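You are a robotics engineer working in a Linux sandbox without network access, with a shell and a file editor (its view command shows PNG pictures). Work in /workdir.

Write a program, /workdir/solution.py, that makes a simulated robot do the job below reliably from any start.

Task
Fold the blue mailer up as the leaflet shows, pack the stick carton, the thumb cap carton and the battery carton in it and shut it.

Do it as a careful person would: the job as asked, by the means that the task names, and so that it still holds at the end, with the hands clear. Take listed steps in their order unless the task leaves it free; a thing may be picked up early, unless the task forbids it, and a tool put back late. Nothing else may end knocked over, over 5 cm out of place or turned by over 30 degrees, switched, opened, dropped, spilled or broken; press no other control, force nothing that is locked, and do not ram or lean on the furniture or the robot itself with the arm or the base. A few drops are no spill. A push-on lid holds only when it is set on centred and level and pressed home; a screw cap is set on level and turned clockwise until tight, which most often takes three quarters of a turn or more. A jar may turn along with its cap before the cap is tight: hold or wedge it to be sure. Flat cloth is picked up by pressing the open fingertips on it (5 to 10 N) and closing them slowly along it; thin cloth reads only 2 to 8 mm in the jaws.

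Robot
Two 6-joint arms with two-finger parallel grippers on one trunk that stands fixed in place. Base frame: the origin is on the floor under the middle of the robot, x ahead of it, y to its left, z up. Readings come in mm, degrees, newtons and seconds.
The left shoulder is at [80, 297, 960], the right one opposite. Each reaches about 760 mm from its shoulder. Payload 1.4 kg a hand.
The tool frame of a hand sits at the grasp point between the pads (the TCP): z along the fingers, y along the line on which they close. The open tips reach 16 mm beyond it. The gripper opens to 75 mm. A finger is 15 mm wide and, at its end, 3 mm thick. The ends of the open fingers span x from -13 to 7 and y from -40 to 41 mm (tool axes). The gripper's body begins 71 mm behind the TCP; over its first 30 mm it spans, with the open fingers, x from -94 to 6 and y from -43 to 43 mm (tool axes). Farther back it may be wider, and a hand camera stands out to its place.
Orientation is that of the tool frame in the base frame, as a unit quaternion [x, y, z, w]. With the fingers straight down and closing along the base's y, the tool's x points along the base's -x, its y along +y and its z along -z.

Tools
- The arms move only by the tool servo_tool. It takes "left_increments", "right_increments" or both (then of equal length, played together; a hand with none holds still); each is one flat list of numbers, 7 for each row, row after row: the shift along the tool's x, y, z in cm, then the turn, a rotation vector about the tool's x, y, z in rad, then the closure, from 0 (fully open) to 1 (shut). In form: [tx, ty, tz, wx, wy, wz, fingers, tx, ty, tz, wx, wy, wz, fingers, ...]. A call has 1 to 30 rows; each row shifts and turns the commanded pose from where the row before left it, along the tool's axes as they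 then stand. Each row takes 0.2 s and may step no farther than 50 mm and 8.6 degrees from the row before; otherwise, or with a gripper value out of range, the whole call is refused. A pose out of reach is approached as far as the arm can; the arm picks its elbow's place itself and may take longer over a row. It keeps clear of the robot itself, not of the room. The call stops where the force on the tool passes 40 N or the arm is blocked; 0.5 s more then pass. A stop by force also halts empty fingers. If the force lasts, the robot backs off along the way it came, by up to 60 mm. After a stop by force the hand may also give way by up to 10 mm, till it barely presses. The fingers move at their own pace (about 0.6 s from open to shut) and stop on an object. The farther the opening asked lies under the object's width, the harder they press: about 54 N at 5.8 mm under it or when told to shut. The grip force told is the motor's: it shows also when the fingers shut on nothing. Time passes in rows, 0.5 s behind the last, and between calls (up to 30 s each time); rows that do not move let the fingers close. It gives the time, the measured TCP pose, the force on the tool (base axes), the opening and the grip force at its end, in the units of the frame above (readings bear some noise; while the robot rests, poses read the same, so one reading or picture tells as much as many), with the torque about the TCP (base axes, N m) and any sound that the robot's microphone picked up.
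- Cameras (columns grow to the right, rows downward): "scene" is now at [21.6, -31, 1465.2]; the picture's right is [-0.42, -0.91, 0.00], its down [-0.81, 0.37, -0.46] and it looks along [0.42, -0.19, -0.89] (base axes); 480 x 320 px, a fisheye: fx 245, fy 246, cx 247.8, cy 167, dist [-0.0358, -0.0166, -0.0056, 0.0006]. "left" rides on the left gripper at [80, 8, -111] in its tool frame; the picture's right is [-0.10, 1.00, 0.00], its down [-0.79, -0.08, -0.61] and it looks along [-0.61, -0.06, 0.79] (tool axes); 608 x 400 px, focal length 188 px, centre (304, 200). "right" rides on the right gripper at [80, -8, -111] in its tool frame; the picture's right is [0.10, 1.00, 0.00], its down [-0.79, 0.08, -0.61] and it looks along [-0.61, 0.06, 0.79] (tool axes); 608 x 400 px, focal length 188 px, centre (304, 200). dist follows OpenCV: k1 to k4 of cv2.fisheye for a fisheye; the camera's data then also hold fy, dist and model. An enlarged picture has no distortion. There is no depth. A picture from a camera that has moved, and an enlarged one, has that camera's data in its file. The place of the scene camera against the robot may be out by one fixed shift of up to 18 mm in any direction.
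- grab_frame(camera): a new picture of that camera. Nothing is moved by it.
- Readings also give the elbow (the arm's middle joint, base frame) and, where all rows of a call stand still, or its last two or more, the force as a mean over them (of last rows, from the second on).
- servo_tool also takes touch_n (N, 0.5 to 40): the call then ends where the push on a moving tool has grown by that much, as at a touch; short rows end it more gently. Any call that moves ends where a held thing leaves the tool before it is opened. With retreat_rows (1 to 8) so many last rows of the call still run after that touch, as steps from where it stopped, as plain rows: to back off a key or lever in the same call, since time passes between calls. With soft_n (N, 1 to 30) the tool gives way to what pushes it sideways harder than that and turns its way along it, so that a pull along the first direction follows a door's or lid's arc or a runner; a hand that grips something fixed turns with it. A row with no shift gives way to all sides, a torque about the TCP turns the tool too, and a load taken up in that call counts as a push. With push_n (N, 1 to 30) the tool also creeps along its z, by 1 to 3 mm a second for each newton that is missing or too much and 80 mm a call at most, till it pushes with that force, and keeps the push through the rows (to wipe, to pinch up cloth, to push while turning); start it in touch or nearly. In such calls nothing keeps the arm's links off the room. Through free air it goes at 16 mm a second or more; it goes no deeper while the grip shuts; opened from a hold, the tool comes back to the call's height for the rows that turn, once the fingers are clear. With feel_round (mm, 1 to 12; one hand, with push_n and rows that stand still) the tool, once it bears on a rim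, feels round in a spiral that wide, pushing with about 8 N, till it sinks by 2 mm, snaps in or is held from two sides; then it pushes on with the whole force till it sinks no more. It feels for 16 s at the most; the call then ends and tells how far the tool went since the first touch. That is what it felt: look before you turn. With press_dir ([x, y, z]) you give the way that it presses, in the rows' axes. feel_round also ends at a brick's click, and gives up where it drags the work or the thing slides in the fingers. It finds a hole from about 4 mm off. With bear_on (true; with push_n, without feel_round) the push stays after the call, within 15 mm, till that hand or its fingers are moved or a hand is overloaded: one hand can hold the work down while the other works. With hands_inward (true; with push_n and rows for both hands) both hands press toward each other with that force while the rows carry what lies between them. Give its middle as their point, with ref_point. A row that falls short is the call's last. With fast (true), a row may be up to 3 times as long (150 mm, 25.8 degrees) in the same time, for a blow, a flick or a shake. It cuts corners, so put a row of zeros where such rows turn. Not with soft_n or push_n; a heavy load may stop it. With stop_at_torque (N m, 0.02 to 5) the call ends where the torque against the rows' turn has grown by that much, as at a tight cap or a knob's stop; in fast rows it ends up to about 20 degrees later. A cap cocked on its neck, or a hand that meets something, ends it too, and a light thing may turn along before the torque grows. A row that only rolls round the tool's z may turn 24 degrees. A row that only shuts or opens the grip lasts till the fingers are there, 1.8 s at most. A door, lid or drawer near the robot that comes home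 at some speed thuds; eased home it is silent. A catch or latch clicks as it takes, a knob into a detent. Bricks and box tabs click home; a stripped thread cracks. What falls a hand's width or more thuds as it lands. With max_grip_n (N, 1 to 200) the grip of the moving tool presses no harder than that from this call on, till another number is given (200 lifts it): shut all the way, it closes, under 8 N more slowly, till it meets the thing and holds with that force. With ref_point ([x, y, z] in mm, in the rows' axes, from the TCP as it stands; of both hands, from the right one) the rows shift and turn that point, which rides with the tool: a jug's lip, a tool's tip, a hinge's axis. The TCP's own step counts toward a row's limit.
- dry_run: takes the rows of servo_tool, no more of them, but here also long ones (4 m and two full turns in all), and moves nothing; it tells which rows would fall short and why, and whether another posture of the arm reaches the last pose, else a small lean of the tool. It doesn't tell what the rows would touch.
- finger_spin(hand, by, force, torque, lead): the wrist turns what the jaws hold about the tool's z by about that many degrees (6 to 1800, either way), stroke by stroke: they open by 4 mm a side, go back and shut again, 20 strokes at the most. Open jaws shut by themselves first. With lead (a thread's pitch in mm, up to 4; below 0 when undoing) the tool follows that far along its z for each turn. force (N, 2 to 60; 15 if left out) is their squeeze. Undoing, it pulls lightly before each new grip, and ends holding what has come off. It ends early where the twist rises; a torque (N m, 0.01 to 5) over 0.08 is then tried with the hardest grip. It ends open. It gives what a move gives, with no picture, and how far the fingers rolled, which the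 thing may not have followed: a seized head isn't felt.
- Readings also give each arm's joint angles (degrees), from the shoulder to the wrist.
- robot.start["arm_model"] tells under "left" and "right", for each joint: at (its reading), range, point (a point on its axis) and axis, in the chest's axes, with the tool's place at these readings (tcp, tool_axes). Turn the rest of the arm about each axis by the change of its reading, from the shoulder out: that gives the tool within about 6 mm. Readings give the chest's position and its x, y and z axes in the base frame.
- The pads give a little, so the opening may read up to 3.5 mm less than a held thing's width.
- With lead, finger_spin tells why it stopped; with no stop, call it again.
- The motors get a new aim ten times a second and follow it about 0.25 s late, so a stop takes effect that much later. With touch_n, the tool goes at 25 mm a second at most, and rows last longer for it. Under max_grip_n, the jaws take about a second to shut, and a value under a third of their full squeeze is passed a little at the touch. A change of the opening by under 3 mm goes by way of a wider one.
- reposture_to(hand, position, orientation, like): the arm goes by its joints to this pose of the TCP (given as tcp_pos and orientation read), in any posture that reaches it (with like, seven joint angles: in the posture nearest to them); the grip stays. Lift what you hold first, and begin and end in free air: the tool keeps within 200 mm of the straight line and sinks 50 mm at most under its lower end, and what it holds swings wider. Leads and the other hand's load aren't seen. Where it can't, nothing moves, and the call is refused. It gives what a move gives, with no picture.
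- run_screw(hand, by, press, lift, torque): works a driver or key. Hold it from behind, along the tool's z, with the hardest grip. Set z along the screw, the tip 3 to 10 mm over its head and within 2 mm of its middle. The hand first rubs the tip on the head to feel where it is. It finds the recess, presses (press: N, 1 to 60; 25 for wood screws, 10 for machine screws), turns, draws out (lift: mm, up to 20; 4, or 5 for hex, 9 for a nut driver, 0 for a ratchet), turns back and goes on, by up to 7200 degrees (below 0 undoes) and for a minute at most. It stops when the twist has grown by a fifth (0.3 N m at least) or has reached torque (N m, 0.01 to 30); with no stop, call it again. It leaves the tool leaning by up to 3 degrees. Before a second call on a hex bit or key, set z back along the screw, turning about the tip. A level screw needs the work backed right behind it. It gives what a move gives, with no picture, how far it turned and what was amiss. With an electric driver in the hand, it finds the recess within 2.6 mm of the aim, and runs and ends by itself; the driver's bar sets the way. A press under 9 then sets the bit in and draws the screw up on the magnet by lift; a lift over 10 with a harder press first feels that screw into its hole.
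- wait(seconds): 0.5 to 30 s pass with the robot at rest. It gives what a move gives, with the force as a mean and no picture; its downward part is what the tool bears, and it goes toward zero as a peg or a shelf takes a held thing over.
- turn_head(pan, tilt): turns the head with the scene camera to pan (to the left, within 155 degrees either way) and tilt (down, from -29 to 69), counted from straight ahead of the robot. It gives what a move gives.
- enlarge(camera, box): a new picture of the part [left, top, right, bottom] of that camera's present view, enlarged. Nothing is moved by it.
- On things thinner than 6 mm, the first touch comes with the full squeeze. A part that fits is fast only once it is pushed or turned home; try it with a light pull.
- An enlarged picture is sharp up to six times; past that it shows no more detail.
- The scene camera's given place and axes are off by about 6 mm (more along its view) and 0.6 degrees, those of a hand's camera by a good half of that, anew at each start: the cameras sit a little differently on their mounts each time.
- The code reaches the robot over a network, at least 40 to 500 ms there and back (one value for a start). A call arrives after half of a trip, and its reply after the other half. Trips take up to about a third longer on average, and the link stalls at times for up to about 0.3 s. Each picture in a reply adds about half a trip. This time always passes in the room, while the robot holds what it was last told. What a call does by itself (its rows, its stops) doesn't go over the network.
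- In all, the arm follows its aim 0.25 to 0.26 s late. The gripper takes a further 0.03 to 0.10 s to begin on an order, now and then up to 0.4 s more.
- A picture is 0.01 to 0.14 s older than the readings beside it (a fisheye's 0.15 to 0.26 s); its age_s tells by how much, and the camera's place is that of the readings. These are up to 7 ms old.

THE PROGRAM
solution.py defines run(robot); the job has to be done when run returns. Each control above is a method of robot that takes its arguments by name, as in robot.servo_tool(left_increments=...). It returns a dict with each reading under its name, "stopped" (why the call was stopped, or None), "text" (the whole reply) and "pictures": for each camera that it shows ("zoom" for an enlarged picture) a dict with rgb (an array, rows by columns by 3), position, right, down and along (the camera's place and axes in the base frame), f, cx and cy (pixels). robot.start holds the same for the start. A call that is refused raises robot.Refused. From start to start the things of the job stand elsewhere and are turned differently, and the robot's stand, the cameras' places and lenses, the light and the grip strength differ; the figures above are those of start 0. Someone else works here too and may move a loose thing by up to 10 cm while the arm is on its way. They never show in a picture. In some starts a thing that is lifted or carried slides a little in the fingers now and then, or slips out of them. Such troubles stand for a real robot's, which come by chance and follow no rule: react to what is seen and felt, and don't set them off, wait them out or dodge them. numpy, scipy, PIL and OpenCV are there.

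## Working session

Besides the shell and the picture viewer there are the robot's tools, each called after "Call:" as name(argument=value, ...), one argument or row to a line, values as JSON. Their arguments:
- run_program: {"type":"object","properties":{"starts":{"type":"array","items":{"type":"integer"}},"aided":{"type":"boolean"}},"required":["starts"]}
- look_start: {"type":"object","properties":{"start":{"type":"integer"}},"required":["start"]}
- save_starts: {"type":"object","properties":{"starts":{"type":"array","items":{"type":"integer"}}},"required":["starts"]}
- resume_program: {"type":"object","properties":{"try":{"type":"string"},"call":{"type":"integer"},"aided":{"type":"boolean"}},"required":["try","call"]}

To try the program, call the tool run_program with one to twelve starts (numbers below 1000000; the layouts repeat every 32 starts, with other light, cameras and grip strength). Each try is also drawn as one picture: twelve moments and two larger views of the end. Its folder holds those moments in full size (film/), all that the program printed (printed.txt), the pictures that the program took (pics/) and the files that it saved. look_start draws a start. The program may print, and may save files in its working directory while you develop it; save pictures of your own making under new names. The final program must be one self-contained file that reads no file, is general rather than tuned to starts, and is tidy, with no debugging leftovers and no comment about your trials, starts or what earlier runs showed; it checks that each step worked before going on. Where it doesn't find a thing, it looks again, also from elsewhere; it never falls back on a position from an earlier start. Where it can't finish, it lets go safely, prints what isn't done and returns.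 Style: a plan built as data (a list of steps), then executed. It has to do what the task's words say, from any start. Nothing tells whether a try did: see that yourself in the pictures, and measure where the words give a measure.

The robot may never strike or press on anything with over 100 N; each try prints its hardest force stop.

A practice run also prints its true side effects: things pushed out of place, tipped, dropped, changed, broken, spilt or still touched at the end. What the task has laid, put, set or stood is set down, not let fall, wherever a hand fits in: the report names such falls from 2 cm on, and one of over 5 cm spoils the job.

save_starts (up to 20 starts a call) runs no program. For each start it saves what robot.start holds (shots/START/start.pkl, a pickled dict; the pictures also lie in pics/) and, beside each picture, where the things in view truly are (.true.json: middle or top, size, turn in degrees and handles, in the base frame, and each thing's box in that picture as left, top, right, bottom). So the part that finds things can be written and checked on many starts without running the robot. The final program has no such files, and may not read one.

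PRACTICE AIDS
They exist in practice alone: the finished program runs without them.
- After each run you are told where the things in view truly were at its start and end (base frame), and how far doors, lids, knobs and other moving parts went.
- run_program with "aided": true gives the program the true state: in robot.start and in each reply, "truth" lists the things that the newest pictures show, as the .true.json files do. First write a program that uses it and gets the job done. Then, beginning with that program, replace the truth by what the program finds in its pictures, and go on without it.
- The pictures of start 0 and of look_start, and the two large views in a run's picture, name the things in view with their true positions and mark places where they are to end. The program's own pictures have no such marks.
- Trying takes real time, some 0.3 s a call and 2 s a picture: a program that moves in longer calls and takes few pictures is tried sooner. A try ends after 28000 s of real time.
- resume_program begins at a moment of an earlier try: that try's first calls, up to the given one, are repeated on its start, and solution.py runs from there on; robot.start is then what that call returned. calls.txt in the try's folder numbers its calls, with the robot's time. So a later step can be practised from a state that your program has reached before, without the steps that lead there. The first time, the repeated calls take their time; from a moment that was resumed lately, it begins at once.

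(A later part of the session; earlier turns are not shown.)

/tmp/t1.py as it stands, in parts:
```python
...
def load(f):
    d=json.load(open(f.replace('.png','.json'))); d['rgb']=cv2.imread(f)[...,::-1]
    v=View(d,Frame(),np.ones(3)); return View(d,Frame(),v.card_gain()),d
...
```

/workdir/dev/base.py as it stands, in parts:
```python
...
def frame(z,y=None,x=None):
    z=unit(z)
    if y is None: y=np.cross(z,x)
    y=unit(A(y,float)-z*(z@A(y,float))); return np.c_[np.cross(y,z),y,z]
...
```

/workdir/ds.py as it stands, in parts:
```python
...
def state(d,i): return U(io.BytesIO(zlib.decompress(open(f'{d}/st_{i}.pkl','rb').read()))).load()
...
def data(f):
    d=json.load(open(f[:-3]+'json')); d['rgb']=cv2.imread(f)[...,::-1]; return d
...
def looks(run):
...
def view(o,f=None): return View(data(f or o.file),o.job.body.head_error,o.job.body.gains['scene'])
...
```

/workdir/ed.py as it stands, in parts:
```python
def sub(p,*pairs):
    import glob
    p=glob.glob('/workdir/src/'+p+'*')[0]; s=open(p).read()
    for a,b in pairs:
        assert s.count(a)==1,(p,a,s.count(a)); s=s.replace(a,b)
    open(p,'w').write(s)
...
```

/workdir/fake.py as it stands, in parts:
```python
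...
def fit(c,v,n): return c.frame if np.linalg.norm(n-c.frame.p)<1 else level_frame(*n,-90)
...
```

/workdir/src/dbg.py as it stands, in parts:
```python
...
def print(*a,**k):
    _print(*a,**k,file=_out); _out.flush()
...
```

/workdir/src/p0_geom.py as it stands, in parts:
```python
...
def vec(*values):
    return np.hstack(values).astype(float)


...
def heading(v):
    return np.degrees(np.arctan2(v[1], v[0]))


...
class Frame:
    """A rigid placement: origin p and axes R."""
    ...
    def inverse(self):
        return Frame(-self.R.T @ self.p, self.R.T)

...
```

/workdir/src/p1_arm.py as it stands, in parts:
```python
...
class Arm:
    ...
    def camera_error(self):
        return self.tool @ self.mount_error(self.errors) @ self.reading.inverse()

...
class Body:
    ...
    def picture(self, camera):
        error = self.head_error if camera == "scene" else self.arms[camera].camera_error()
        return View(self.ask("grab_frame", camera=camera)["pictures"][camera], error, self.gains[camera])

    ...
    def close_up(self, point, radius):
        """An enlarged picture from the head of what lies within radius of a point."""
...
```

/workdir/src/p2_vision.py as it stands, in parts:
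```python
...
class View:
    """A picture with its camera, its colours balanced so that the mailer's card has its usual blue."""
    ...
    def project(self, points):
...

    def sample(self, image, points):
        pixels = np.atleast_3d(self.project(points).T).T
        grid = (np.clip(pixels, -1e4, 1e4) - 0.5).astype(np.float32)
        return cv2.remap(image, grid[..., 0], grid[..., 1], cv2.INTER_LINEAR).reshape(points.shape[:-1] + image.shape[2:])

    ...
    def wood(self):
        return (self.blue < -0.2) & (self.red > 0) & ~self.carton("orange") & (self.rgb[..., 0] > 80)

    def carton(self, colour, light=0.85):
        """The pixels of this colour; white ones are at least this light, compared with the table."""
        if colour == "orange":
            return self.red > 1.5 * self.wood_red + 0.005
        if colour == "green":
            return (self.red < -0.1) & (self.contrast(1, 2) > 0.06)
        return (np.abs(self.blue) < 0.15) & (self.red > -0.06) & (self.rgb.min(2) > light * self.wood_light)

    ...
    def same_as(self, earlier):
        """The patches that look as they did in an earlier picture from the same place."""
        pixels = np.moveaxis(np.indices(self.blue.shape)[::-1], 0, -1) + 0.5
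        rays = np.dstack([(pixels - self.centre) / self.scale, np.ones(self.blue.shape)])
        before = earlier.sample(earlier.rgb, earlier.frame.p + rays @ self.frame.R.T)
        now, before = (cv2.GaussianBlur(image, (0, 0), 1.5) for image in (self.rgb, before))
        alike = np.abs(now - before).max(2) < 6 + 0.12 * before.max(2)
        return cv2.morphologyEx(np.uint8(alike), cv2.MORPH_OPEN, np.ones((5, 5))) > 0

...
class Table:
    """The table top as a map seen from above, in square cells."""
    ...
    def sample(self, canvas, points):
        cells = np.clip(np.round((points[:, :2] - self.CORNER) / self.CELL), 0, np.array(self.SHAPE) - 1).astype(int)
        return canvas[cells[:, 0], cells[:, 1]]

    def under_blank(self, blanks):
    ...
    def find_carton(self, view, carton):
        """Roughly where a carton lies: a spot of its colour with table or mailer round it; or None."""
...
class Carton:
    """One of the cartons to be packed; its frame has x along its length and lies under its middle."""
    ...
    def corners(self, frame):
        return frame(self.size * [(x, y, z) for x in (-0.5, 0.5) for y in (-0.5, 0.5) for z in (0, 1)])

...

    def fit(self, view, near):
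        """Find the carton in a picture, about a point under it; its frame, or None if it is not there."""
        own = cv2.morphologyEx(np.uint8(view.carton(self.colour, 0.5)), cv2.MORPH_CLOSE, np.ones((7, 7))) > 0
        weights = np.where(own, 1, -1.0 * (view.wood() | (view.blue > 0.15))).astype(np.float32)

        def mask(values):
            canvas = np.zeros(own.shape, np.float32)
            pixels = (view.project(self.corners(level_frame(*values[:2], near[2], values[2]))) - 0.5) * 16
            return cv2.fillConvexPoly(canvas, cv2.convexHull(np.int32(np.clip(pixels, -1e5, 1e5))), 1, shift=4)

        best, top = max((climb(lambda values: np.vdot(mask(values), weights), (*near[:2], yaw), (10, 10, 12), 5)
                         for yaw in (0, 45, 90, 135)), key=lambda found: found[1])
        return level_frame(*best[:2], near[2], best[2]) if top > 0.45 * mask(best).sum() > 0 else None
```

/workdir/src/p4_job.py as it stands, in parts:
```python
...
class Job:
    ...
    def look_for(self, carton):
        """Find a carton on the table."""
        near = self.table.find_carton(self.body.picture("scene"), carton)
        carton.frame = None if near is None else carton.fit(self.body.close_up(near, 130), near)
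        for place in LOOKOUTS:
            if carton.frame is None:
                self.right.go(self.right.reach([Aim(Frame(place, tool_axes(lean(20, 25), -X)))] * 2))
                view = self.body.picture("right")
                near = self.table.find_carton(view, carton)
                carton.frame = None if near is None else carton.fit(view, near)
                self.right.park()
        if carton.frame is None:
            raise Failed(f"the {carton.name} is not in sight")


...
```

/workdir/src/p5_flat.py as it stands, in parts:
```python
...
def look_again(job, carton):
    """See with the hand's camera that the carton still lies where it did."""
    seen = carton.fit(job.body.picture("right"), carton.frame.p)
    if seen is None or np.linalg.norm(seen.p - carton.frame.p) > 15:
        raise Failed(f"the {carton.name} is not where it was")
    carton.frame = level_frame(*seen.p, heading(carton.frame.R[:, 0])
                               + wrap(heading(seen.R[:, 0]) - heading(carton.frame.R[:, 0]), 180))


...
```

```bash
cd /workdir && cat src/p7* src/dbg.py mk.sh ed.py fake.py lay.txt; nproc
```

```text
# ---------------------------------------------------------------- the plan

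ATTEMPTS = 4


class Step:
    """One step of the plan.

    An action raises Failed if it sees or feels that it has not worked; check, if there is one, tests the outcome.
    Before another attempt, review takes a fresh look at whatever the failed one may have changed."""

    def __init__(self, name, action, check, review):
        self.name, self.action, self.check, self.review = name, action, check, review


def make_plan(job):
    right, left = job.right, job.left

    def step(name, action, *arguments, check=None, review=lambda: None):
        return Step(name, lambda: action(job, *arguments), check, review)

    def fold(name, panel, least, action, *arguments, **doubts):
        return step(name, action, *arguments, check=lambda: job.angles[panel] >= least,
                    review=lambda: job.look({panel: (-30, 120), **doubts}))

    def roll(hand, hold, clicks):
        return step(f"roll the {hand.name} wall over", roll_side, hand, hold, check=lambda: job.body.clicks >= clicks,
                    review=lambda: job.look({f"{hand.name} {part}": (0, 110) for part in ("wall", "top", "inner")}))

    def packing(word, number):
        return step(f"pack the {word} carton", pack, number, check=lambda: len(job.packed) > number,
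                    review=lambda: note_packed(job))

    return [
        step("find the blank", survey),
        step("calibrate the hands", calibrate_hands, OUTLOOKS[:4], check=lambda: calibrated(job)),
        step("clear the cartons away", clear_cartons),
        step("lay the blank square", slide_blank, check=lambda: job.is_at(flat_station(job), 20, 6),
             review=job.look_at_blank),
        step("calibrate the hands at the work", calibrate_hands, OUTLOOKS, check=lambda: calibrated(job)),
        step("lift the front wall's edge", lift_front, review=job.look),
        step("raise the front wall", raise_front, review=lambda: review_front(job)),
        fold("fold the back wall up", "back", 52, fold_back),
        step("fold the front wall up", overfold_front, review=lambda: job.look({"back": (40, 95)})),
        *(fold(f"fold the {hand.name} {wall} ear in", f"{hand.name} {wall} ear", 55, fold_ear, hand, wall)
          for hand in (right, left) for wall in ("back", "front")),
        fold("loosen the left side flap", "left wall", 14, loosen_side, left, FRONT_END),
        step("set the back wall upright", raise_back, right,
             check=lambda: right.hold is BACK_EAR and job.angles["back"] >= 80,
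             review=lambda: job.look({"back": (40, 100), "right back ear": (30, 120)})),
        roll(left, BACK_EAR, 1),
        fold("loosen the right side flap", "right wall", 14, loosen_side, right, SIDE_WALL),
        roll(right, SIDE_WALL, 2),
        step("open the box wide", open_wide, review=lambda: job.look(LEANING)),
        step("stand the box for packing", stand_for_packing, check=lambda: job.is_at(packing_station(job), 20, 8),
             review=lambda: job.look(LEANING)),
        *(packing(word, number) for number, word in enumerate(("first", "second", "third"))),
        fold("fold the tuck flap", "tuck", 40, fold_tuck, **LEANING),
        *(fold(f"fold the {hand.name} wing", f"{hand.name} wing", 70, fold_wing, hand) for hand in (right, left)),
        step("tip the lid forward", tip_lid, check=lambda: lid_slope(job) >= 12, review=lambda: look_from_side(job)),
        step("shut the lid", shut_lid, check=lambda: lid_slope(job) >= 84, review=lambda: look_from_side(job)),
        step("take the hands away", lambda job: [hand.park() for hand in job.hands]),
    ]


def perform(job, step):
    """Try a step till its check passes; the reason if it never does."""
    for attempt in range(ATTEMPTS):
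        try:
            for hand in job.hands:
                if not hand.hold:
                    hand.free()
            if attempt:
                step.review()
                if step.check and step.check():
                    return None
            step.action()
            if not step.check or step.check():
                return None
            reason = "its check failed"
        except Failed as failure:
            reason = str(failure)
            recover(job, let_go=attempt > 0)
    return reason


def recover(job, let_go=False):
    """Bring the hands that hold nothing, or both, out of the work."""
    if job.carried:
        try:
            put_back(job)
        except Failed:
            pass
    for hand in job.hands:
        if let_go or not hand.hold or not (hand.hold.thickness and hand.pinches(hand.hold.thickness)):
            for action in (hand.release, hand.back_off, hand.park)[not let_go:]:
                try:
                    action()
                except Failed:
                    continue


def run(robot):
    job = Job(robot)
    plan = make_plan(job)
    for number, step in enumerate(plan):
        reason = perform(job, step)
        if reason:
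            recover(job, let_go=True)
            print(f"Could not {step.name}: {reason}.")
            print("Not done:", ", ".join(later.name for later in plan[number:]))
            return
    print("The mailer is folded, packed and shut.")


# ================================================================== DEBUG
import pickle,base64,sys,zlib,types,copy,traceback,time as _time
np.set_printoptions(precision=0,suppress=True,linewidth=170)
_m=types.ModuleType('solmod'); sys.modules['solmod']=_m
for _k,_v in list(globals().items()):
    if isinstance(_v,type) and _v.__module__==Frame.__module__ and _v is not Frame: _v.__module__='solmod'; setattr(_m,_k,_v)
Frame.__module__='solmod'; _m.Frame=Frame
_out=open('log.txt','w'); _print=print
def print(*a,**k):
    _print(*a,**k,file=_out); _out.flush()
STATE=None; FIRST=None; STOP=None; LOUD=0; TRIES=None; EXTRA=None
def short(n): return ''.join(w[0] for w in n.split()).upper().replace('BM','')
CODE={'FW':'front','BW':'back','L':'lid','TF':'tuck'}
for _s in('left','right'):
    for _c,_n in(('FE','front ear'),('BE','back ear'),('OW','wall'),('WT','top'),('IW','inner'),('LW','wing')): CODE[_s[0].upper()+_c]=f'{_s} {_n}'
NAME={v:k for k,v in CODE.items()}; KNOWN={}; LAST={}
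def tthing(name): return KNOWN.get(name)
def tangles(full=False):
    o=[]
    for n,t in sorted(KNOWN.items()):
        if 'now' in t and (abs(t['now']-LAST.get(n,0))>3 or full and abs(t['now'])>3): o.append(f"{short(n)}={t['now']:.0f}"); LAST[n]=t['now']
    t=tthing('blue mailer')
    return (f"M({t['centre'][0]:.0f},{t['centre'][1]:.0f},{t['yaw']+90:.0f})"+(f" t{t['tilt']:.0f}" if t['tilt']>2 else '')+' ' if t else '')+' '.join(o)
class Spy:
    def __init__(s,r): s.r=r; s.Refused=r.Refused; s.start=r.start; s.n=0; s.see(r.start)
    def see(s,r): KNOWN.update({t['name']:t for t in r.get('truth') or []})
    def __getattr__(s,k):
        def f(**kw):
            s.n+=1; r=getattr(s.r,k)(**kw)
            for l in r.get('text','').splitlines():
                if k in('servo_tool','wait') and not l.startswith(('left_','right_','chest','head','time','stops so')) and 'joints allow' not in l and l.strip(): print('   >>',s.n,l[:120])
            s.see(r); return r
        return f
class _P(pickle.Pickler):
    def persistent_id(s,o):
        if isinstance(o,Spy): return 'spy'
        if isinstance(o,Hold): return [k for k,v in globals().items() if v is o][0]
class _U(pickle.Unpickler):
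    def persistent_load(s,p): return SPY if p=='spy' else globals()[p]
def save_state(job,i):
    import io
    b=job.body; keep=b.reply,b.wide; b.reply=None
    if b.wide: b.wide=copy.copy(b.wide); b.wide.rgb=np.zeros(b.wide.rgb.shape,np.uint8); b.wide.blue=b.wide.red=None
    bd,hp=job.backdrop,job.head_poses; job.head_poses=None
    if bd: job.backdrop=copy.copy(bd); job.backdrop.rgb=cv2.imencode('.jpg',np.uint8(np.clip(bd.rgb,0,255)))[1]; job.backdrop.blue=job.backdrop.red=None
    f=io.BytesIO(); _P(f).dump((job,SPY.n,i,DBG)); b.reply,b.wide=keep; job.backdrop,job.head_poses=bd,hp
    open(f'st_{i}.pkl','wb').write(zlib.compress(f.getvalue()))
DBG={'off':np.zeros(3)}
def box_err(job):
    t=tthing('blue mailer')
    if not t: return ''
    e=(job.box.p-DBG['off']-t['centre'])@job.box.R
    return f"e({e[0]:.0f},{e[1]:.0f},{wrap(heading(job.box.R[:,0])-t['yaw']):.0f})"
_look=Job.look
def look(job,doubts=(),*a,**k):
    r=_look(job,doubts,*a,**k)
    tr={CODE.get(short(n)):t['now'] for n,t in KNOWN.items() if 'now' in t}
    if LOUD>=1: print('    look',SPY.n,box_err(job),' '.join(f"{NAME[n]}={job.angles[n]:.0f}/{tr.get(n,np.nan):.0f}" for n in dict(doubts)))
    return r
Job.look=look
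_blank=Job.look_at_blank
def look_at_blank(job):
    _blank(job); t=tthing('blue mailer')
    if t: DBG['off']=job.box.p-t['centre']
Job.look_at_blank=look_at_blank
_go=Hand.go
_recover=recover
def recover(job,*a,**k):
    e=sys.exc_info()
    if e[1]: print('  ! failed',SPY.n,str(e[1])[:90],[f'{f.name}:{f.lineno}' for f in traceback.extract_tb(e[2])[1:] if f.name not in('<lambda>','go','move','look')][:3],tangles())
    _recover(job,*a,**k)
def run(robot):
    global SPY,ATTEMPTS
    import io
    SPY=Spy(robot); first=0; t0=_time.time()
    if TRIES: ATTEMPTS=TRIES
    if STATE and robot.start['time']>1:
        job,SPY.n,first,d=min((_U(io.BytesIO(zlib.decompress(base64.b64decode(s)))).load() for s in STATE),key=lambda s:sum(np.linalg.norm(a.reading.p-robot.start[h+'_tcp_pos']) for h,a in s[0].body.arms.items()))
        DBG.update(d); job.body.reply=robot.start; job.head_poses=itertools.cycle(HEAD_POSES)
        if job.backdrop: job.backdrop.rgb=np.float32(cv2.imdecode(job.backdrop.rgb,1))
        if FIRST is not None: first=FIRST
    else: job=Job(SPY)
    SPY.job=job
    if EXTRA: return EXTRA(job)
    for i,step in list(enumerate(make_plan(job)))[first:STOP]:
        save_state(job,i); chk=step.check
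        def check():
            ok=chk()
            if not ok: print('  ! check',SPY.n,tangles())
            return ok
        if chk: step.check=check
        reason=perform(job,step)
        if LOUD or reason: print(f'{i} {step.name[:26]} c{SPY.n} {_time.time()-t0:.0f}s',reason or '',tangles())
        if reason: _print(i,step.name,reason); return
    _print('END'); save_state(job,i+1); print('END',SPY.n,f'{_time.time()-t0:.0f}s',tangles(True))
SPLIT={}
def go(h,aims,*a,**k):
    f=sys._getframe(1).f_code.co_name; n=SPLIT.get(f)
    if not n: return _go3(h,f,aims,*a,**k)
    for i in range(0,len(aims),n): _go3(h,f,aims[i:i+n],*a,pic=True,**k)
def _go3(h,f,*a,pic=False,**k):
    _go(h,*a,**k)
    if pic or LOUD>=3 and h.job.box and f not in('park','release','calibrate_hands'): h.job.body.close_up((h.job.box((0,20,50))+h.arm.tool.p)/2,170); h.job.body.wait(0.5)
    if LOUD>=2 and h.job.box: print(f'      {SPY.n} {h.name[0]} {f}',h.job.box.inverse()(h.arm.aim.tool(h.arm.aim.touch))*(h.side,1,1) if pic else '',h.miss(),'F',h.arm.force@h.job.box.R*(h.side,1,1),f'w{h.arm.opening:.1f}',tangles())
Hand.go=go
#!/bin/bash
# mk.sh "LOUD=2;STOP=6" [run_dir_glob step]...
cd /workdir; cat src/p[0-9]* src/dbg.py > solution.py; echo "$1" >> solution.py
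[ -n "$X" ] && cat $X >> solution.py
shift
if [ -n "$1" ]; then python3 - "$@" <<'P'
import sys,base64,pickle,glob,zlib,io
class Any:
    def __init__(s,*a,**k): pass
class U(pickle.Unpickler):
    def persistent_load(s,p): return None
    def find_class(s,m,n): return Any if m=='solmod' else super().find_class(m,n)
S=[]
for g,n in zip(sys.argv[1::2],sys.argv[2::2]):
  for d in sorted(glob.glob(f'runs/{g}*' if '_' not in g else f'runs/{g}')):
    try: b=open(f'{d}/st_{n}.pkl','rb').read()
    except OSError: continue
    S.append(base64.b64encode(b)); print('resume',d,'call',U(io.BytesIO(zlib.decompress(b))).load()[1])
open('solution.py','a').write(f"\nSTATE={S!r}\n")
P
fi
python3 -m py_compile solution.py
def sub(p,*pairs):
    import glob
    p=glob.glob('/workdir/src/'+p+'*')[0]; s=open(p).read()
    for a,b in pairs:
        assert s.count(a)==1,(p,a,s.count(a)); s=s.replace(a,b)
    open(p,'w').write(s)
def func(p,name,new,indent=''):
    """replace a whole def"""
    import glob,re
    p=glob.glob('/workdir/src/'+p+'*')[0]; s=open(p).read()
    m=re.search(r'^'+indent+r'def '+name+r'\(.*?(?=^'+(indent+r'(?=\S)|^(?=\S)' if indent else r'(?=\S)')+r'|\Z)',s,re.S|re.M) 
    a=m.start(); m2=re.compile(r'\n+(?=^ {0,%d}\S)|\n+\Z'%len(indent),re.M).search(s,a+5)
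    open(p,'w').write(s[:a]+new.strip('\n')+s[m2.start():])
"""offline kinematic run: python3 fake.py layouts... [-a arms check] [-s from:to]"""
import sys,pickle,numpy as np,os,glob,re,subprocess,copy,time
from scipy.spatial.transform import Rotation
src=''.join(open(f).read() for f in sorted(glob.glob('/workdir/src/p[0-9]*'))); G={'__name__':'sol'}; exec(compile(src,'sol','exec'),G); globals().update({k:v for k,v in G.items() if not k.startswith('__')})
LAY={}
for l in open('/workdir/lay.txt'):
    v=[int(x) for x in re.findall(r'-?\d+',l)]; LAY[v[0]]=dict(front=v[1],right=v[3],M=v[5:8])
class Fake:
    Refused=KeyError
    def __init__(s,n): s.start=pickle.load(open(f'/workdir/shots/{n}/start.pkl','rb'))
    def reply(s):
        r=dict(s.start); r['text']=''; r['stopped']=None
        for h,a in s.job.body.arms.items():
            t=chain(h,a.joints)[0]; r[h+'_tcp_pos']=t.p; r[h+'_orientation']=Rotation.from_matrix(t.R).as_quat(); r[h+'_grip_width']=a.aim.opening+2*(a.aim.opening==59); r[h+'_wrist_force']=[0,0,0]
        return r
    def __getattr__(s,k): return lambda **kw: s.reply()
LOW={}
orows=Arm.rows_to
def rows_to(a,aim):
    r=orows(a,aim); LOW['rows']=LOW.get('rows',0)+len(r)
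    for k,v in((a.hand[0]+'l',100-np.linalg.norm(a.command.p-chain(a.hand,a.joints)[0].p)),(a.hand[0]+'m',solve_joints(a.hand,a.command)[1]),(a.hand[0]+'c',chest_clearance(a.command))):
        if v<LOW.get(k,99): LOW[k]=v; LOW[k+'@']=f"{J.box.inverse()(aim.tool.p).round()} q{solve_joints(a.hand,a.command)[0].round()}"
    return r
Arm.rows_to=rows_to
def balls(a):
    t,P,A=chain(a.hand,a.joints); w=a.aim.opening/2
    L=[((0,s*w,z),r) for s in(1,-1) for z,r in((12,5),(-10,10))]+[((x,s*(w+12),z),r) for s in(1,-1) for x,z,r in((-5,-35,14),(-35,-35,14),(-8,-58,16),(-45,-58,16),(-80,-60,14))]
    L+=[((x,y,-88),20) for x in(-12,-45,-76) for y in(-25,25)]+[((-44,0,z),34) for z in(-120,-150,-180)]+[((88,0,-124),24),((45,0,-135),10)]
    C=[t(p) for p,r in L]+[P[4],P[3],(P[3]+P[4])/2]+[P[2]+(P[3]-P[2])*k for k in(0,.2,.4,.6,.8)]; R=[r for p,r in L]+[45,45,40]+[45]*5
    C+=[P[4]+A[4]*HANDS[a.hand]*k for k in(35,70)]; R+=[34,34]
    return np.array(C),np.array(R)
def cloud(w):
    P=[]
    out=[(7,16),(-6,16),(-27,-7),(-50,-33),(-70,-47),(-97,-55),(-97,-71),(7,-71),(7,16)]
    for (a,b) in zip(out,out[1:]):
        for k in np.linspace(0,1,9):
            x,z=np.array(a)+(np.array(b)-np.array(a))*k; th=np.interp(-z,(-16,10,45,65),(3,9,20,28))
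            if x<-60: P+=[(x,y,z) for y in(-43,-20,0,20,43)]
            else: P+=[(x,s*(w/2+t),z) for s in(1,-1) for t in(0,th)]
    P+=[(x,y,z) for x in(-94,-60,-30,6) for y in(-43,-20,0,20,43) for z in(-71,-86,-101)]
    P+=[(88+a,b,-124+c) for a in(-17,17) for b in(-22,22) for c in(-17,17)]
    P+=[(-44+34*cos(a),34*sin(a),z) for a in range(0,360,45) for z in(-120,-150,-180)]
    return np.array(P,float)
def card_gap(tool,w,names,h):
    Fr=panel_frames(J.box,J.angles); C=tool(cloud(w)); best=(99,'')
    t,P,A=chain(h,solve_joints(h,tool)[0]); ax=A[4]*HANDS[h]; u=unit(np.cross(ax,A[3])); v=np.cross(ax,u)
    C=np.vstack([C]+[P[4]+ax*k+34*(u*cos(a)+v*sin(a)) for k in(30,65,100) for a in range(0,360,45)])
    for n in names:
        L=Fr[n].inverse()(C); O=PANELS[n].outline
        d=np.array([max(0,-cv2.pointPolygonTest(O,(float(p[0]),float(p[1])),True)) if abs(p[2])<40 else 99 for p in L])
        D=np.hypot(d,np.maximum(np.abs(L[:,2]-1.5)-1.5,0))
        if D.min()<best[0]: best=(D.min(),f"{n} pt{tool.inverse()(C[D.argmin()]).round()} tip{J.box.inverse()(tool(TIP)).round()}")
    return best
omove=Body.move
def move(b,ways,step=30,grip=None):
    if '-a' in sys.argv:
        paths={h:b.arms[h].path(w,step) for h,w in ways.items()}
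        for i in range(max(map(len,paths.values()))):
            S=[]
            for h,a in b.arms.items():
                c=copy.copy(a)
                if h in paths: c.aim=paths[h][min(i,len(paths[h])-1)]; c.joints=solve_joints(h,c.aim.tool)[0]
                S.append(balls(c))
            D=np.linalg.norm(S[0][0][:,None]-S[1][0],axis=2)-S[0][1][:,None]-S[1][1]
            if D.min()<LOW.get('arms',99): LOW['arms']=D.min(); LOW['arms@']=str([int(v) for v in np.unravel_index(D.argmin(),D.shape)])+sys._getframe(2).f_code.co_name
    if '-w' in sys.argv and J.angles['back']>50 and lo<=J.stepno<=22 and J.stepno!=18:
        for h,w in ways.items():
            for aim in b.arms[h].path(w,step):
                d,t=card_gap(aim.tool,aim.opening,('lid','tuck','left wing','right wing')+(('front','left inner','right inner','right wall') if 20<=J.stepno<=22 else ()),h)
                if d<LOW.get('card',99): LOW['card']=d; LOW['card@']=h+' '+t+' '+sys._getframe(2).f_code.co_name
    return omove(b,ways,step,grip)
Body.move=move
Hand.pinches=lambda *a:True
Job.look=lambda *a,**k:0; Job.look_at_blank=lambda j:None; Job.look_for=lambda j,c:None
class FV:
    def blueness(s): return np.zeros((5,5))
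    card=blueness
    def project(s,p): return (1,1)
Body.picture=Body.close_up=lambda *a:FV(); Carton.fit=lambda c,v,n:c.frame
G['note_packed']=lambda j:(j.right.park(),j.packed.append(min((c for c in j.cartons if c not in j.packed),key=lambda c:distance(c.frame.p))))
G['sight_blank']=lambda *a:None; G['check_held']=lambda *a:None; G['survey']=lambda j:j.together(Hand.parking)
def wrapf(name):
    o=G[name]
    def f(job,c,*a):
        p=c.frame.p.copy(); r=o(job,c,*a)
        if r and name=='draw_near': t=job.right.arm.aim.tool(TIP); d=unit((t-shoulder('right'))*(1,1,0)); c.frame=Frame(vec((t-38*d)[:2],740),c.frame.R)
        if r: J.log.append(f"{name[0]}:{c.colour[0]}{tuple(c.frame.p[:2].astype(int).tolist())}")
        return r
    G[name]=f
wrapf('carry_aside'); wrapf('draw_near')
def fit(c,v,n): return c.frame if np.linalg.norm(n-c.frame.p)<1 else level_frame(*n,-90)
Carton.fit=fit
args=[a for a in sys.argv[1:] if a.isdigit()]; sel=[a for a in sys.argv if ':' in a]; lo,hi=map(int,sel[0].split(':')) if sel else(0,99)
for n in map(int,args) if args else range(32):
    F=Fake(n); J=F.job=Job(F); L=LAY[n]; T={t['name']:t for f in glob.glob(f'/workdir/shots/{n}/pics/*.true.json') for t in __import__('json').load(open(f))['things']}
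    J.box=level_frame(*L['M'][:2],740,L['M'][2]-90); t=J.table; t.front,t.right=L['front'],L['right']
    t.top=np.uint8((t.points[...,0]>t.front)&(t.points[...,0]<t.front+470)&(t.points[...,1]>t.right))
    for c in J.cartons: c.frame=level_frame(*T[c.name]['centre'][:2],740,T[c.name]['yaw'])
    J.log=[]
    for i,s in enumerate(make_plan(J)):
        if i>hi: break
        LOW.clear(); J.stepno=i
        try: s.action()
        except Failed as e: print(n,'FAILED',s.name,e)
        if i in(2,19): J.log.append('|')
        bad=[f"{k}={LOW[k]:.0f} {LOW[k+'@']}" for k,lim in(('ll',-38),('rl',-38),('lm',4),('rm',4),('lc',2),('rc',2),('arms',20),('card',4)) if LOW.get(k,99)<lim]
        if i>=lo and (bad or '-v' in sys.argv): print(n,i,s.name,LOW.get('rows'),*bad)
    print(n,*J.log)
 0 tab x274..870 y-248..566 M(409,176,-29) s(423,-62)r434 t(695,-47)r684 b(540,-68)r533
 1 tab x232..718 y-164..604 M(354,169,1) s(537,-88)r522 t(358,-127)r345 b(449,-27)r475
 2 tab x322..930 y-278..454 M(444,132,18) s(403,-184)r362 t(689,-179)r641 b(508,-178)r464
 3 tab x230..742 y-238..560 M(429,134,5) s(584,-113)r556 t(436,-159)r402 b(299,-177)r269
 4 tab x336..934 y-192..618 M(454,231,14) s(505,-78)r497 t(641,-45)r634 b(654,36)r682
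 5 tab x276..852 y-232..582 M(400,146,8) s(622,-54)r613 t(446,-167)r408 b(380,-129)r363
 6 tab x246..746 y-230..592 M(380,134,-1) s(285,-150)r270 t(395,-153)r366 b(471,-156)r435
 7 tab x282..846 y-198..602 M(468,223,-5) s(353,-16)r408 t(478,-85)r470 b(350,-105)r349
 8 tab x232..804 y-180..636 M(392,200,15) s(519,-66)r515 t(406,-134)r384 b(323,-88)r338
 9 tab x324..926 y-192..622 M(460,208,12) s(478,-94)r466 t(622,16)r645 b(579,-106)r554
10 tab x280..810 y-112..648 M(397,264,26) s(379,35)r463 t(607,49)r649 b(585,-53)r580
11 tab x282..948 y-336..564 M(407,59,7) s(381,-243)r326 t(583,-174)r538 b(354,-139)r335
12 tab x282..794 y-230..574 M(430,195,-23) s(386,-99)r383 t(559,-161)r518 b(500,-63)r500
13 tab x274..884 y-180..642 M(452,245,-25) s(478,10)r520 t(450,-126)r427 b(645,-27)r646
14 tab x278..894 y-240..546 M(451,189,-33) s(427,-62)r437 t(353,-97)r356 b(432,-161)r397
15 tab x280..876 y-236..450 M(458,152,-15) s(353,-136)r336 t(496,-109)r476 b(601,-137)r565
16 tab x344..948 y-294..506 M(449,59,28) s(658,-178)r610 t(534,-217)r481 b(453,-211)r403
17 tab x330..924 y-132..648 M(455,277,7) s(624,29)r653 t(682,-84)r658 b(593,-79)r577
18 tab x372..948 y-118..648 M(490,212,14) s(467,-56)r475 t(732,42)r754 b(740,-56)r722
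19 tab x238..948 y-352..586 M(413,85,175) s(335,-257)r278 t(460,-231)r406 b(562,-211)r510
20 tab x246..752 y-166..564 M(371,124,13) s(353,-146)r331 t(280,-86)r307 b(537,-58)r535
21 tab x184..778 y-198..608 M(283,149,2) s(270,-143)r262 t(556,-120)r528 b(453,-123)r431
22 tab x204..928 y-268..648 M(283,29,13) s(381,-243)r326 t(538,-124)r509 b(522,-219)r469
23 tab x342..948 y-284..506 M(428,58,-4) s(598,-206)r546 t(719,-97)r690 b(499,-183)r454
24 tab x320..922 y-286..356 M(421,73,4) s(550,-221)r496 t(675,-197)r624 b(584,-152)r544
25 tab x306..924 y-230..596 M(384,150,4) s(513,-55)r515 t(320,-68)r348 b(527,-133)r496
26 tab x246..822 y-226..592 M(402,146,30) s(298,-127)r294 t(564,-124)r534 b(399,-92)r398
27 tab x284..756 y-124..648 M(427,248,-19) s(460,25)r515 t(567,18)r598 b(610,-68)r597
28 tab x216..948 y-332..606 M(379,-10,-27) s(379,-297)r319 t(402,-218)r352 b(288,-263)r231
29 tab x196..796 y-264..564 M(348,96,12) s(420,-203)r373 t(547,-184)r501 b(276,-207)r235
30 tab x294..892 y-140..648 M(437,244,-9) s(326,-33)r377 t(558,-14)r574 b(427,-78)r429
31 tab x180..758 y-182..644 M(361,218,-28) s(321,-131)r311 t(407,-24)r443 b(492,-64)r492
2
```

```bash
cd /workdir && python3 - <<'P'
from ed import *
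sub('p2',('''        pixels = np.moveaxis(np.indices(self.blue.shape)[::-1], 0, -1) + 0.5
        rays = np.dstack([(pixels - self.centre) / self.scale, np.ones(self.blue.shape)])
        before = earlier.sample(earlier.rgb, earlier.frame.p + rays @ self.frame.R.T)
''','''        before = earlier.sample(earlier.rgb, earlier.frame.p + self.rays())
'''),
('''    def sample(self, image, points):
        pixels = np.atleast_3d''','''    def rays(self):
        """The direction in which each pixel of an undistorted picture looks."""
        pixels = np.moveaxis(np.indices(self.blue.shape)[::-1], 0, -1) + 0.5
        return np.dstack([(pixels - self.centre) / self.scale, np.ones(self.blue.shape)]) @ self.frame.R.T

    def sample(self, image, points):
        pixels = np.atleast_3d'''),
('''        cells = np.clip(np.round((points[:, :2] - self.CORNER) / self.CELL), 0, np.array(self.SHAPE) - 1).astype(int)
        return canvas[cells[:, 0], cells[:, 1]]
''','''        cells = np.clip(np.round((points[..., :2] - self.CORNER) / self.CELL), 0, np.array(self.SHAPE) - 1).astype(int)
        return canvas[cells[..., 0], cells[..., 1]]

    def behind(self, view):
        """The pixels that surely have the table top behind them."""
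        rays = view.rays()
        points = view.frame.p + rays * (self.height - view.frame.p[2]) / np.minimum(rays[..., 2:], -1e-3)
        return self.sample(cv2.erode(self.top, np.ones((5, 5))), points) > 0
'''),
('''    def fit(self, view, near):''','''    def fit(self, view, near, table):'''),
('''        weights = np.where(own, 1, -1.0 * (view.wood() | (view.blue > 0.15))).astype(np.float32)
''','''        telling = table.behind(view) if self.colour == "white" else np.ones(own.shape, bool)
        weights = np.where(own, telling, -1.0 * (view.wood() | (view.blue > 0.15))).astype(np.float32)
'''),
('''if top > 0.45 * mask(best).sum() > 0 else None''','''if top > 0.45 * np.vdot(mask(best), 0.3 + 0.7 * telling) > 0 else None'''))
sub('p4',('carton.fit(self.body.close_up(near, 130), near)','carton.fit(self.body.close_up(near, 130), near, self.table)'),
('carton.fit(view, near)','carton.fit(view, near, self.table)'))
sub('p5',('carton.fit(job.body.picture("right"), carton.frame.p)','carton.fit(job.body.picture("right"), carton.frame.p, job.table)'))
P
sed -i 's/Carton.fit=lambda c,v,n:c.frame/Carton.fit=lambda c,v,n,t:c.frame/; s/^def fit(c,v,n):/def fit(c,v,n,t):/' fake.py
cat ds.py; cat x6.py; for s in 70 101 103 104 68; do echo == $s; grep -E "!|END" runs/106_start$s/log.txt | cut -c1-200| head -12; ls runs/106_start$s/pics | tail -8 | tr '\n' ' '; ls runs/106_start$s/*.pkl | tr '\n' ' '; done
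```

```text
"""dataset of looks from a run: for d in looks('101')"""
import sys,os,io,zlib,glob,re,json,pickle,types,numpy as np,cv2
src=''.join(open(f).read() for f in sorted(glob.glob('/workdir/src/p[0-9]*'))); G={'__name__':'sol'}; exec(compile(src,'sol','exec'),G); globals().update({k:v for k,v in G.items() if not k.startswith('__')})
np.set_printoptions(precision=1,suppress=True,linewidth=170)
class Any:
    def __init__(s,*a,**k): pass
class U(pickle.Unpickler):
    def persistent_load(s,p): return None
    def find_class(s,m,n): return (G[n] if n in('Frame',) else Any) if m=='solmod' else super().find_class(m,n)
def state(d,i): return U(io.BytesIO(zlib.decompress(open(f'{d}/st_{i}.pkl','rb').read()))).load()
CODE={'FW':'front','BW':'back','L':'lid','TF':'tuck'}
for _s in('left','right'):
    for _c,_n in(('FE','front ear'),('BE','back ear'),('OW','wall'),('WT','top'),('IW','inner'),('LW','wing')): CODE[_s[0].upper()+_c]=f'{_s} {_n}'
NAME={v:k for k,v in CODE.items()}
def data(f):
    d=json.load(open(f[:-3]+'json')); d['rgb']=cv2.imread(f)[...,::-1]; return d
def zooms(d):
    c=[int(l.split()[0]) for l in open(d+'/calls.txt') if 'enlarge' in l]; return dict(zip(c,sorted(glob.glob(d+'/pics/*zoom.png'))))
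def looks(run):
    for d in sorted(glob.glob(f'/workdir/runs/{run}_start*' if '_' not in run else f'/workdir/runs/{run}')):
        if not os.path.exists(d+'/st_5.pkl'): continue
        job,n5,_,dbg=state(d,5); Zs=zooms(d); ang=dict.fromkeys(PANELS,0.0); M=None; step=0; pend=[]
        for l in open(d+'/log.txt'):
            m=re.match(r'(\d+) \w.* c\d+ ',l)
            if m: step=int(m[1])+1
            m=re.match(r'\s+look (\d+) e\((\S+)\)',l)
            if m:
                seen={CODE[k]:(float(a),float(b)) for k,a,b in re.findall(r'(\w+)=(-?\d+)/(-?\d+)',l)}
                o=types.SimpleNamespace(dir=d,start=int(d.split('start')[1]),call=int(m[1]),file=Zs[int(m[1])],step=step,seen=seen,err=eval(m[2]),job=job,ang=dict(ang),zs=Zs,n5=n5,
                    box=level_frame(M[0]+dbg['off'][0],M[1]+dbg['off'][1],740,M[2]-90))
                o.ang.update({k:v[1] for k,v in seen.items() if k.split()[-1]!='wall' or v[1]<45 or v[1]>70}); yield o; continue
            m=re.search(r'M\((-?\d+),(-?\d+),(-?\d+)\)',l)
            if m: M=[float(v) for v in m.groups()]
            for k,v in re.findall(r' ([A-Z]+)=(-?\d+)\b',l):
                if k in CODE: ang[CODE[k]]=float(v)
def view(o,f=None): return View(data(f or o.file),o.job.body.head_error,o.job.body.gains['scene'])
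def overlay(v,box,ang,card=None):
    im=np.uint8(np.clip(v.rgb[...,::-1]*1.3,0,255)) if card is None else np.uint8(np.dstack([(card+1)*127]*3))
    im=np.ascontiguousarray(im)
    for n,f in panel_frames(box,ang).items():
        p=v.project(f(np.hstack([PANELS[n].outline,np.full((len(PANELS[n].outline),1),1.5)])))
        cv2.polylines(im,[np.int32((p-.5)*16)],True,(0,0,255),1,cv2.LINE_AA,4)
    return im
def grabs(d):
    c=[int(l.split()[0]) for l in open(d+'/calls.txt') if 'grab_frame' in l]
    f=[f for f in sorted(glob.glob(d+'/pics/*.png')) if not f.split('/')[-1].startswith('000') and 'zoom' not in f]
    return c,f
from ds import *
def old(v,colour,light=0):
    if colour == "orange": return v.contrast(0, 1) > 0.23
    if colour == "green": return (v.contrast(1, 0) > 0.1) & (v.contrast(1, 2) > 0.06)
    return (np.abs(v.blue) < 0.15) & (v.rgb.min(2) > 120)
new=View.carton; n=bad=0
for d in sorted(glob.glob('runs/104_start*'))+sorted(glob.glob('runs/101_start*')):
    job,n2,_,_=state(d,2); T=Table(740); T.top=job.table.top; b=job.body
    c,f=grabs(d)
    for k,p in [(k,p) for k,p in zip(c,f) if k>n2 and 'scene' in p][::2]:
        v=View(data(p),b.head_error,b.gains['scene'])
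        for col,size in(('orange',(62,36,17)),('green',(52,40,16)),('white',(56,36,16))):
            C=Carton('',col,size); r=[]
            for fn in(old,new):
                View.carton=fn; r.append(T.find_carton(v,C))
            n+=1
            if (r[0] is None)!=(r[1] is None) or r[0] is not None and np.linalg.norm(r[0]-r[1])>14: bad+=1; print(d[5:],k,col,*r)
print(n,bad)
== 70
  ! failed 145 the pad has slipped over the front wall's edge ['lift_front:1438'] M(389,59,1) 
  ! failed 304 the battery carton is not where it was ['pack:1349', 'pick_up:1148', 'look_again:1166'] M(400,101,22) 
  ! check 308 M(400,101,22) 
  ! failed 314 the battery carton is not where it was ['pack:1349', 'pick_up:1148', 'look_again:1166'] M(400,101,22) 
  ! check 318 M(400,101,22) 
  ! failed 324 the battery carton is not where it was ['pack:1349', 'pick_up:1148', 'look_again:1166'] M(400,101,22) 
  ! check 328 M(400,101,22) 
  ! failed 334 the battery carton is not where it was ['pack:1349', 'pick_up:1148', 'look_again:1166'] M(400,101,22) 
375_zoom.json 375_zoom.png 376_scene.json 376_scene.png 377_zoom.json 377_zoom.png 379_right.json 379_right.png runs/106_start70/st_0.pkl runs/106_start70/st_1.pkl runs/106_start70/st_10.pkl runs/106_start70/st_11.pkl runs/106_start70/st_12.pkl runs/106_start70/st_13.pkl runs/106_start70/st_14.pkl runs/106_start70/st_15.pkl runs/106_start70/st_16.pkl runs/106_start70/st_17.pkl runs/106_start70/st_18.pkl runs/106_start70/st_19.pkl runs/106_start70/st_2.pkl runs/106_start70/st_20.pkl runs/106_start70/st_21.pkl runs/106_start70/st_3.pkl runs/106_start70/st_4.pkl runs/106_start70/st_5.pkl runs/106_start70/st_6.pkl runs/106_start70/st_7.pkl runs/106_start70/st_8.pkl runs/106_start70/st_9.pkl == 101
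  ! failed 256 the pad has slipped over the front wall's edge ['lift_front:1438'] M(374,55,1) 
  ! failed 420 the battery carton is not where it was ['pack:1349', 'pick_up:1148', 'look_again:1166'] M(405,100,23) 
  ! check 424 M(405,100,23) 
  ! failed 430 the battery carton is not where it was ['pack:1349', 'pick_up:1148', 'look_again:1166'] M(405,100,23) 
  ! check 434 M(405,100,23) 
  ! failed 440 the battery carton is not where it was ['pack:1349', 'pick_up:1148', 'look_again:1166'] M(405,100,23) 
  ! check 444 M(405,100,23) 
  ! failed 450 the battery carton is not where it was ['pack:1349', 'pick_up:1148', 'look_again:1166'] M(405,100,23) 
494_zoom.json 494_zoom.png 495_scene.json 495_scene.png 496_zoom.json 496_zoom.png 498_right.json 498_right.png runs/106_start101/st_0.pkl runs/106_start101/st_1.pkl runs/106_start101/st_10.pkl runs/106_start101/st_11.pkl runs/106_start101/st_12.pkl runs/106_start101/st_13.pkl runs/106_start101/st_14.pkl runs/106_start101/st_15.pkl runs/106_start101/st_16.pkl runs/106_start101/st_17.pkl runs/106_start101/st_18.pkl runs/106_start101/st_19.pkl runs/106_start101/st_2.pkl runs/106_start101/st_20.pkl runs/106_start101/st_21.pkl runs/106_start101/st_3.pkl runs/106_start101/st_4.pkl runs/106_start101/st_5.pkl runs/106_start101/st_6.pkl runs/106_start101/st_7.pkl runs/106_start101/st_8.pkl runs/106_start101/st_9.pkl == 103
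  ! failed 288 the battery carton is not where it was ['pack:1349', 'pick_up:1148', 'look_again:1166'] M(405,102,23) 
  ! check 292 M(405,102,23) 
  ! failed 300 the battery carton is not where it was ['pack:1349', 'pick_up:1148', 'look_again:1166'] M(405,102,23) 
  ! check 304 M(405,102,23) 
  ! failed 312 the battery carton is not where it was ['pack:1349', 'pick_up:1148', 'look_again:1166'] M(405,102,23) 
  ! check 316 M(405,102,23) 
  ! failed 324 the battery carton is not where it was ['pack:1349', 'pick_up:1148', 'look_again:1166'] M(405,102,23) 
365_zoom.json 365_zoom.png 366_scene.json 366_scene.png 367_zoom.json 367_zoom.png 369_right.json 369_right.png runs/106_start103/st_0.pkl runs/106_start103/st_1.pkl runs/106_start103/st_10.pkl runs/106_start103/st_11.pkl runs/106_start103/st_12.pkl runs/106_start103/st_13.pkl runs/106_start103/st_14.pkl runs/106_start103/st_15.pkl runs/106_start103/st_16.pkl runs/106_start103/st_17.pkl runs/106_start103/st_18.pkl runs/106_start103/st_19.pkl runs/106_start103/st_2.pkl runs/106_start103/st_20.pkl runs/106_start103/st_3.pkl runs/106_start103/st_4.pkl runs/106_start103/st_5.pkl runs/106_start103/st_6.pkl runs/106_start103/st_7.pkl runs/106_start103/st_8.pkl runs/106_start103/st_9.pkl == 104
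  ! failed 282 the battery carton is not where it was ['pack:1349', 'pick_up:1148', 'look_again:1166'] M(400,108,23) 
  ! check 286 M(400,108,23) 
  ! failed 294 the battery carton is not where it was ['pack:1349', 'pick_up:1148', 'look_again:1166'] M(400,108,23) 
  ! check 298 M(400,108,23) 
  ! failed 306 the battery carton is not where it was ['pack:1349', 'pick_up:1148', 'look_again:1166'] M(400,108,23) 
  ! check 310 M(400,108,23) 
  ! failed 318 the battery carton is not where it was ['pack:1349', 'pick_up:1148', 'look_again:1166'] M(400,108,23) 
360_zoom.json 360_zoom.png 361_scene.json 361_scene.png 362_zoom.json 362_zoom.png 364_right.json 364_right.png runs/106_start104/st_0.pkl runs/106_start104/st_1.pkl runs/106_start104/st_10.pkl runs/106_start104/st_11.pkl runs/106_start104/st_12.pkl runs/106_start104/st_13.pkl runs/106_start104/st_14.pkl runs/106_start104/st_15.pkl runs/106_start104/st_16.pkl runs/106_start104/st_17.pkl runs/106_start104/st_18.pkl runs/106_start104/st_19.pkl runs/106_start104/st_2.pkl runs/106_start104/st_20.pkl runs/106_start104/st_3.pkl runs/106_start104/st_4.pkl runs/106_start104/st_5.pkl runs/106_start104/st_6.pkl runs/106_start104/st_7.pkl runs/106_start104/st_8.pkl runs/106_start104/st_9.pkl == 68
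  ! failed 318 the battery carton is out of reach ['pack:1347'] M(400,103,23) 
  ! check 320 M(400,103,23) 
  ! failed 324 the battery carton is out of reach ['pack:1347'] M(400,103,23) 
  ! check 326 M(400,103,23) 
  ! failed 330 the battery carton is out of reach ['pack:1347'] M(400,103,23) 
  ! check 332 M(400,103,23) 
  ! failed 336 the battery carton is out of reach ['pack:1347'] M(400,103,23) 
376_scene.json 376_scene.png 377_zoom.json 377_zoom.png 378_scene.json 378_scene.png 379_zoom.json 379_zoom.png runs/106_start68/st_0.pkl runs/106_start68/st_1.pkl runs/106_start68/st_10.pkl runs/106_start68/st_11.pkl runs/106_start68/st_12.pkl runs/106_start68/st_13.pkl runs/106_start68/st_14.pkl runs/106_start68/st_15.pkl runs/106_start68/st_16.pkl runs/106_start68/st_17.pkl runs/106_start68/st_18.pkl runs/106_start68/st_19.pkl runs/106_start68/st_2.pkl runs/106_start68/st_20.pkl runs/106_start68/st_21.pkl runs/106_start68/st_3.pkl runs/106_start68/st_4.pkl runs/106_start68/st_5.pkl runs/106_start68/st_6.pkl runs/106_start68/st_7.pkl runs/106_start68/st_8.pkl runs/106_start68/st_9.pkl 
```

```bash
cd /workdir && cat > x8.py <<'P'
from ds import *
def mk(cls,o):
    n=G[cls].__new__(G[cls]); n.__dict__.update(o.__dict__); return n
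def camframe(d): return Frame(d['position'],Rotation.from_matrix(np.column_stack([d['right'],d['down'],d['along']])).as_matrix())
tiles=[]
for d in sys.argv[1:]:
    d='runs/'+d; n=int(d.split('start')[1])
    last=max(int(f.split('_')[-1][:-4]) for f in glob.glob(d+'/st_*.pkl'))
    job,_,_,_=state(d,last); T=Table(740); T.top=job.table.top; b=job.body; arm=mk('Arm',b.arms['right'])
    st=pickle.load(open(f'shots/{n%32}/start.pkl','rb'))
    mount=Frame(st['right_tcp_pos'],Rotation.from_quat(st['right_orientation']).as_matrix()).inverse()@camframe(st['pictures']['right'])
    fs=sorted(glob.glob(d+'/pics/*.png'))
    sc=[f for f in fs if 'scene' in f][-1]; zo=[f for f in fs if 'zoom' in f][-1]; ri=[f for f in fs if 'right' in f][-1]
    C=Carton('','white',(56,36,16)); v=View(data(sc),b.head_error,b.gains['scene']); near=T.find_carton(v,C)
    out=[d[5:],near]
    for f in (zo,ri):
        if f<sc: continue
        D=data(f)
        if f is ri: arm.reading=camframe(D)@mount.inverse(); v=View(D,arm.camera_error(),b.gains['right'])
        else: v=View(D,b.head_error,b.gains['scene'])
        fr=C.fit(v,near,T); out.append(None if fr is None else vec(fr.p[:2],heading(fr.R[:,0])))
        im=np.ascontiguousarray(D['rgb'][...,::-1]); m=T.behind(v); im[~m]=im[~m]*0.6
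        if fr is not None:
            near=fr.p; cv2.polylines(im,[cv2.convexHull(np.int32(v.project(C.corners(fr))))],True,(0,0,255),1)
        c=np.int32(v.project(near)); h=110 if f is ri else 130
        tiles.append(cv2.resize(np.pad(im,((h,h),(h,h),(0,0)))[c[1]:c[1]+2*h,c[0]:c[0]+2*h],(260,260)))
    print(*out)
while len(tiles)%5: tiles.append(tiles[0]*0)
cv2.imwrite('/tmp/m.png',np.vstack([np.hstack(tiles[i:i+5]) for i in range(0,len(tiles),5)]))
P
python3 x8.py 106_start{70,101,103,104,68} 104_start{68,87}
```

```text
106_start70 [ 576. -196.  740.] [ 569.1 -196.     0.8] [ 569.8 -197.9 -178.5]
106_start101 [ 544. -204.  740.] [ 537.8 -206.5    0.8] [ 538.4 -207.8    1.5]
106_start103 [ 500. -148.  740.] [ 506.9 -149.9    0.8] [ 506.9 -151.1    1.5]
106_start104 [ 488. -156.  740.] [ 493.  -159.1   -0.8] [ 491.8 -161.6    0.8]
106_start68 [ 652. -164.  740.] [ 650.8 -164.6   -0.8]
104_start68 [656.  24. 740.] [659.1  23.4  27.7] [659.1  20.2  29.2]
104_start87 [384. 120. 740.] None None
```

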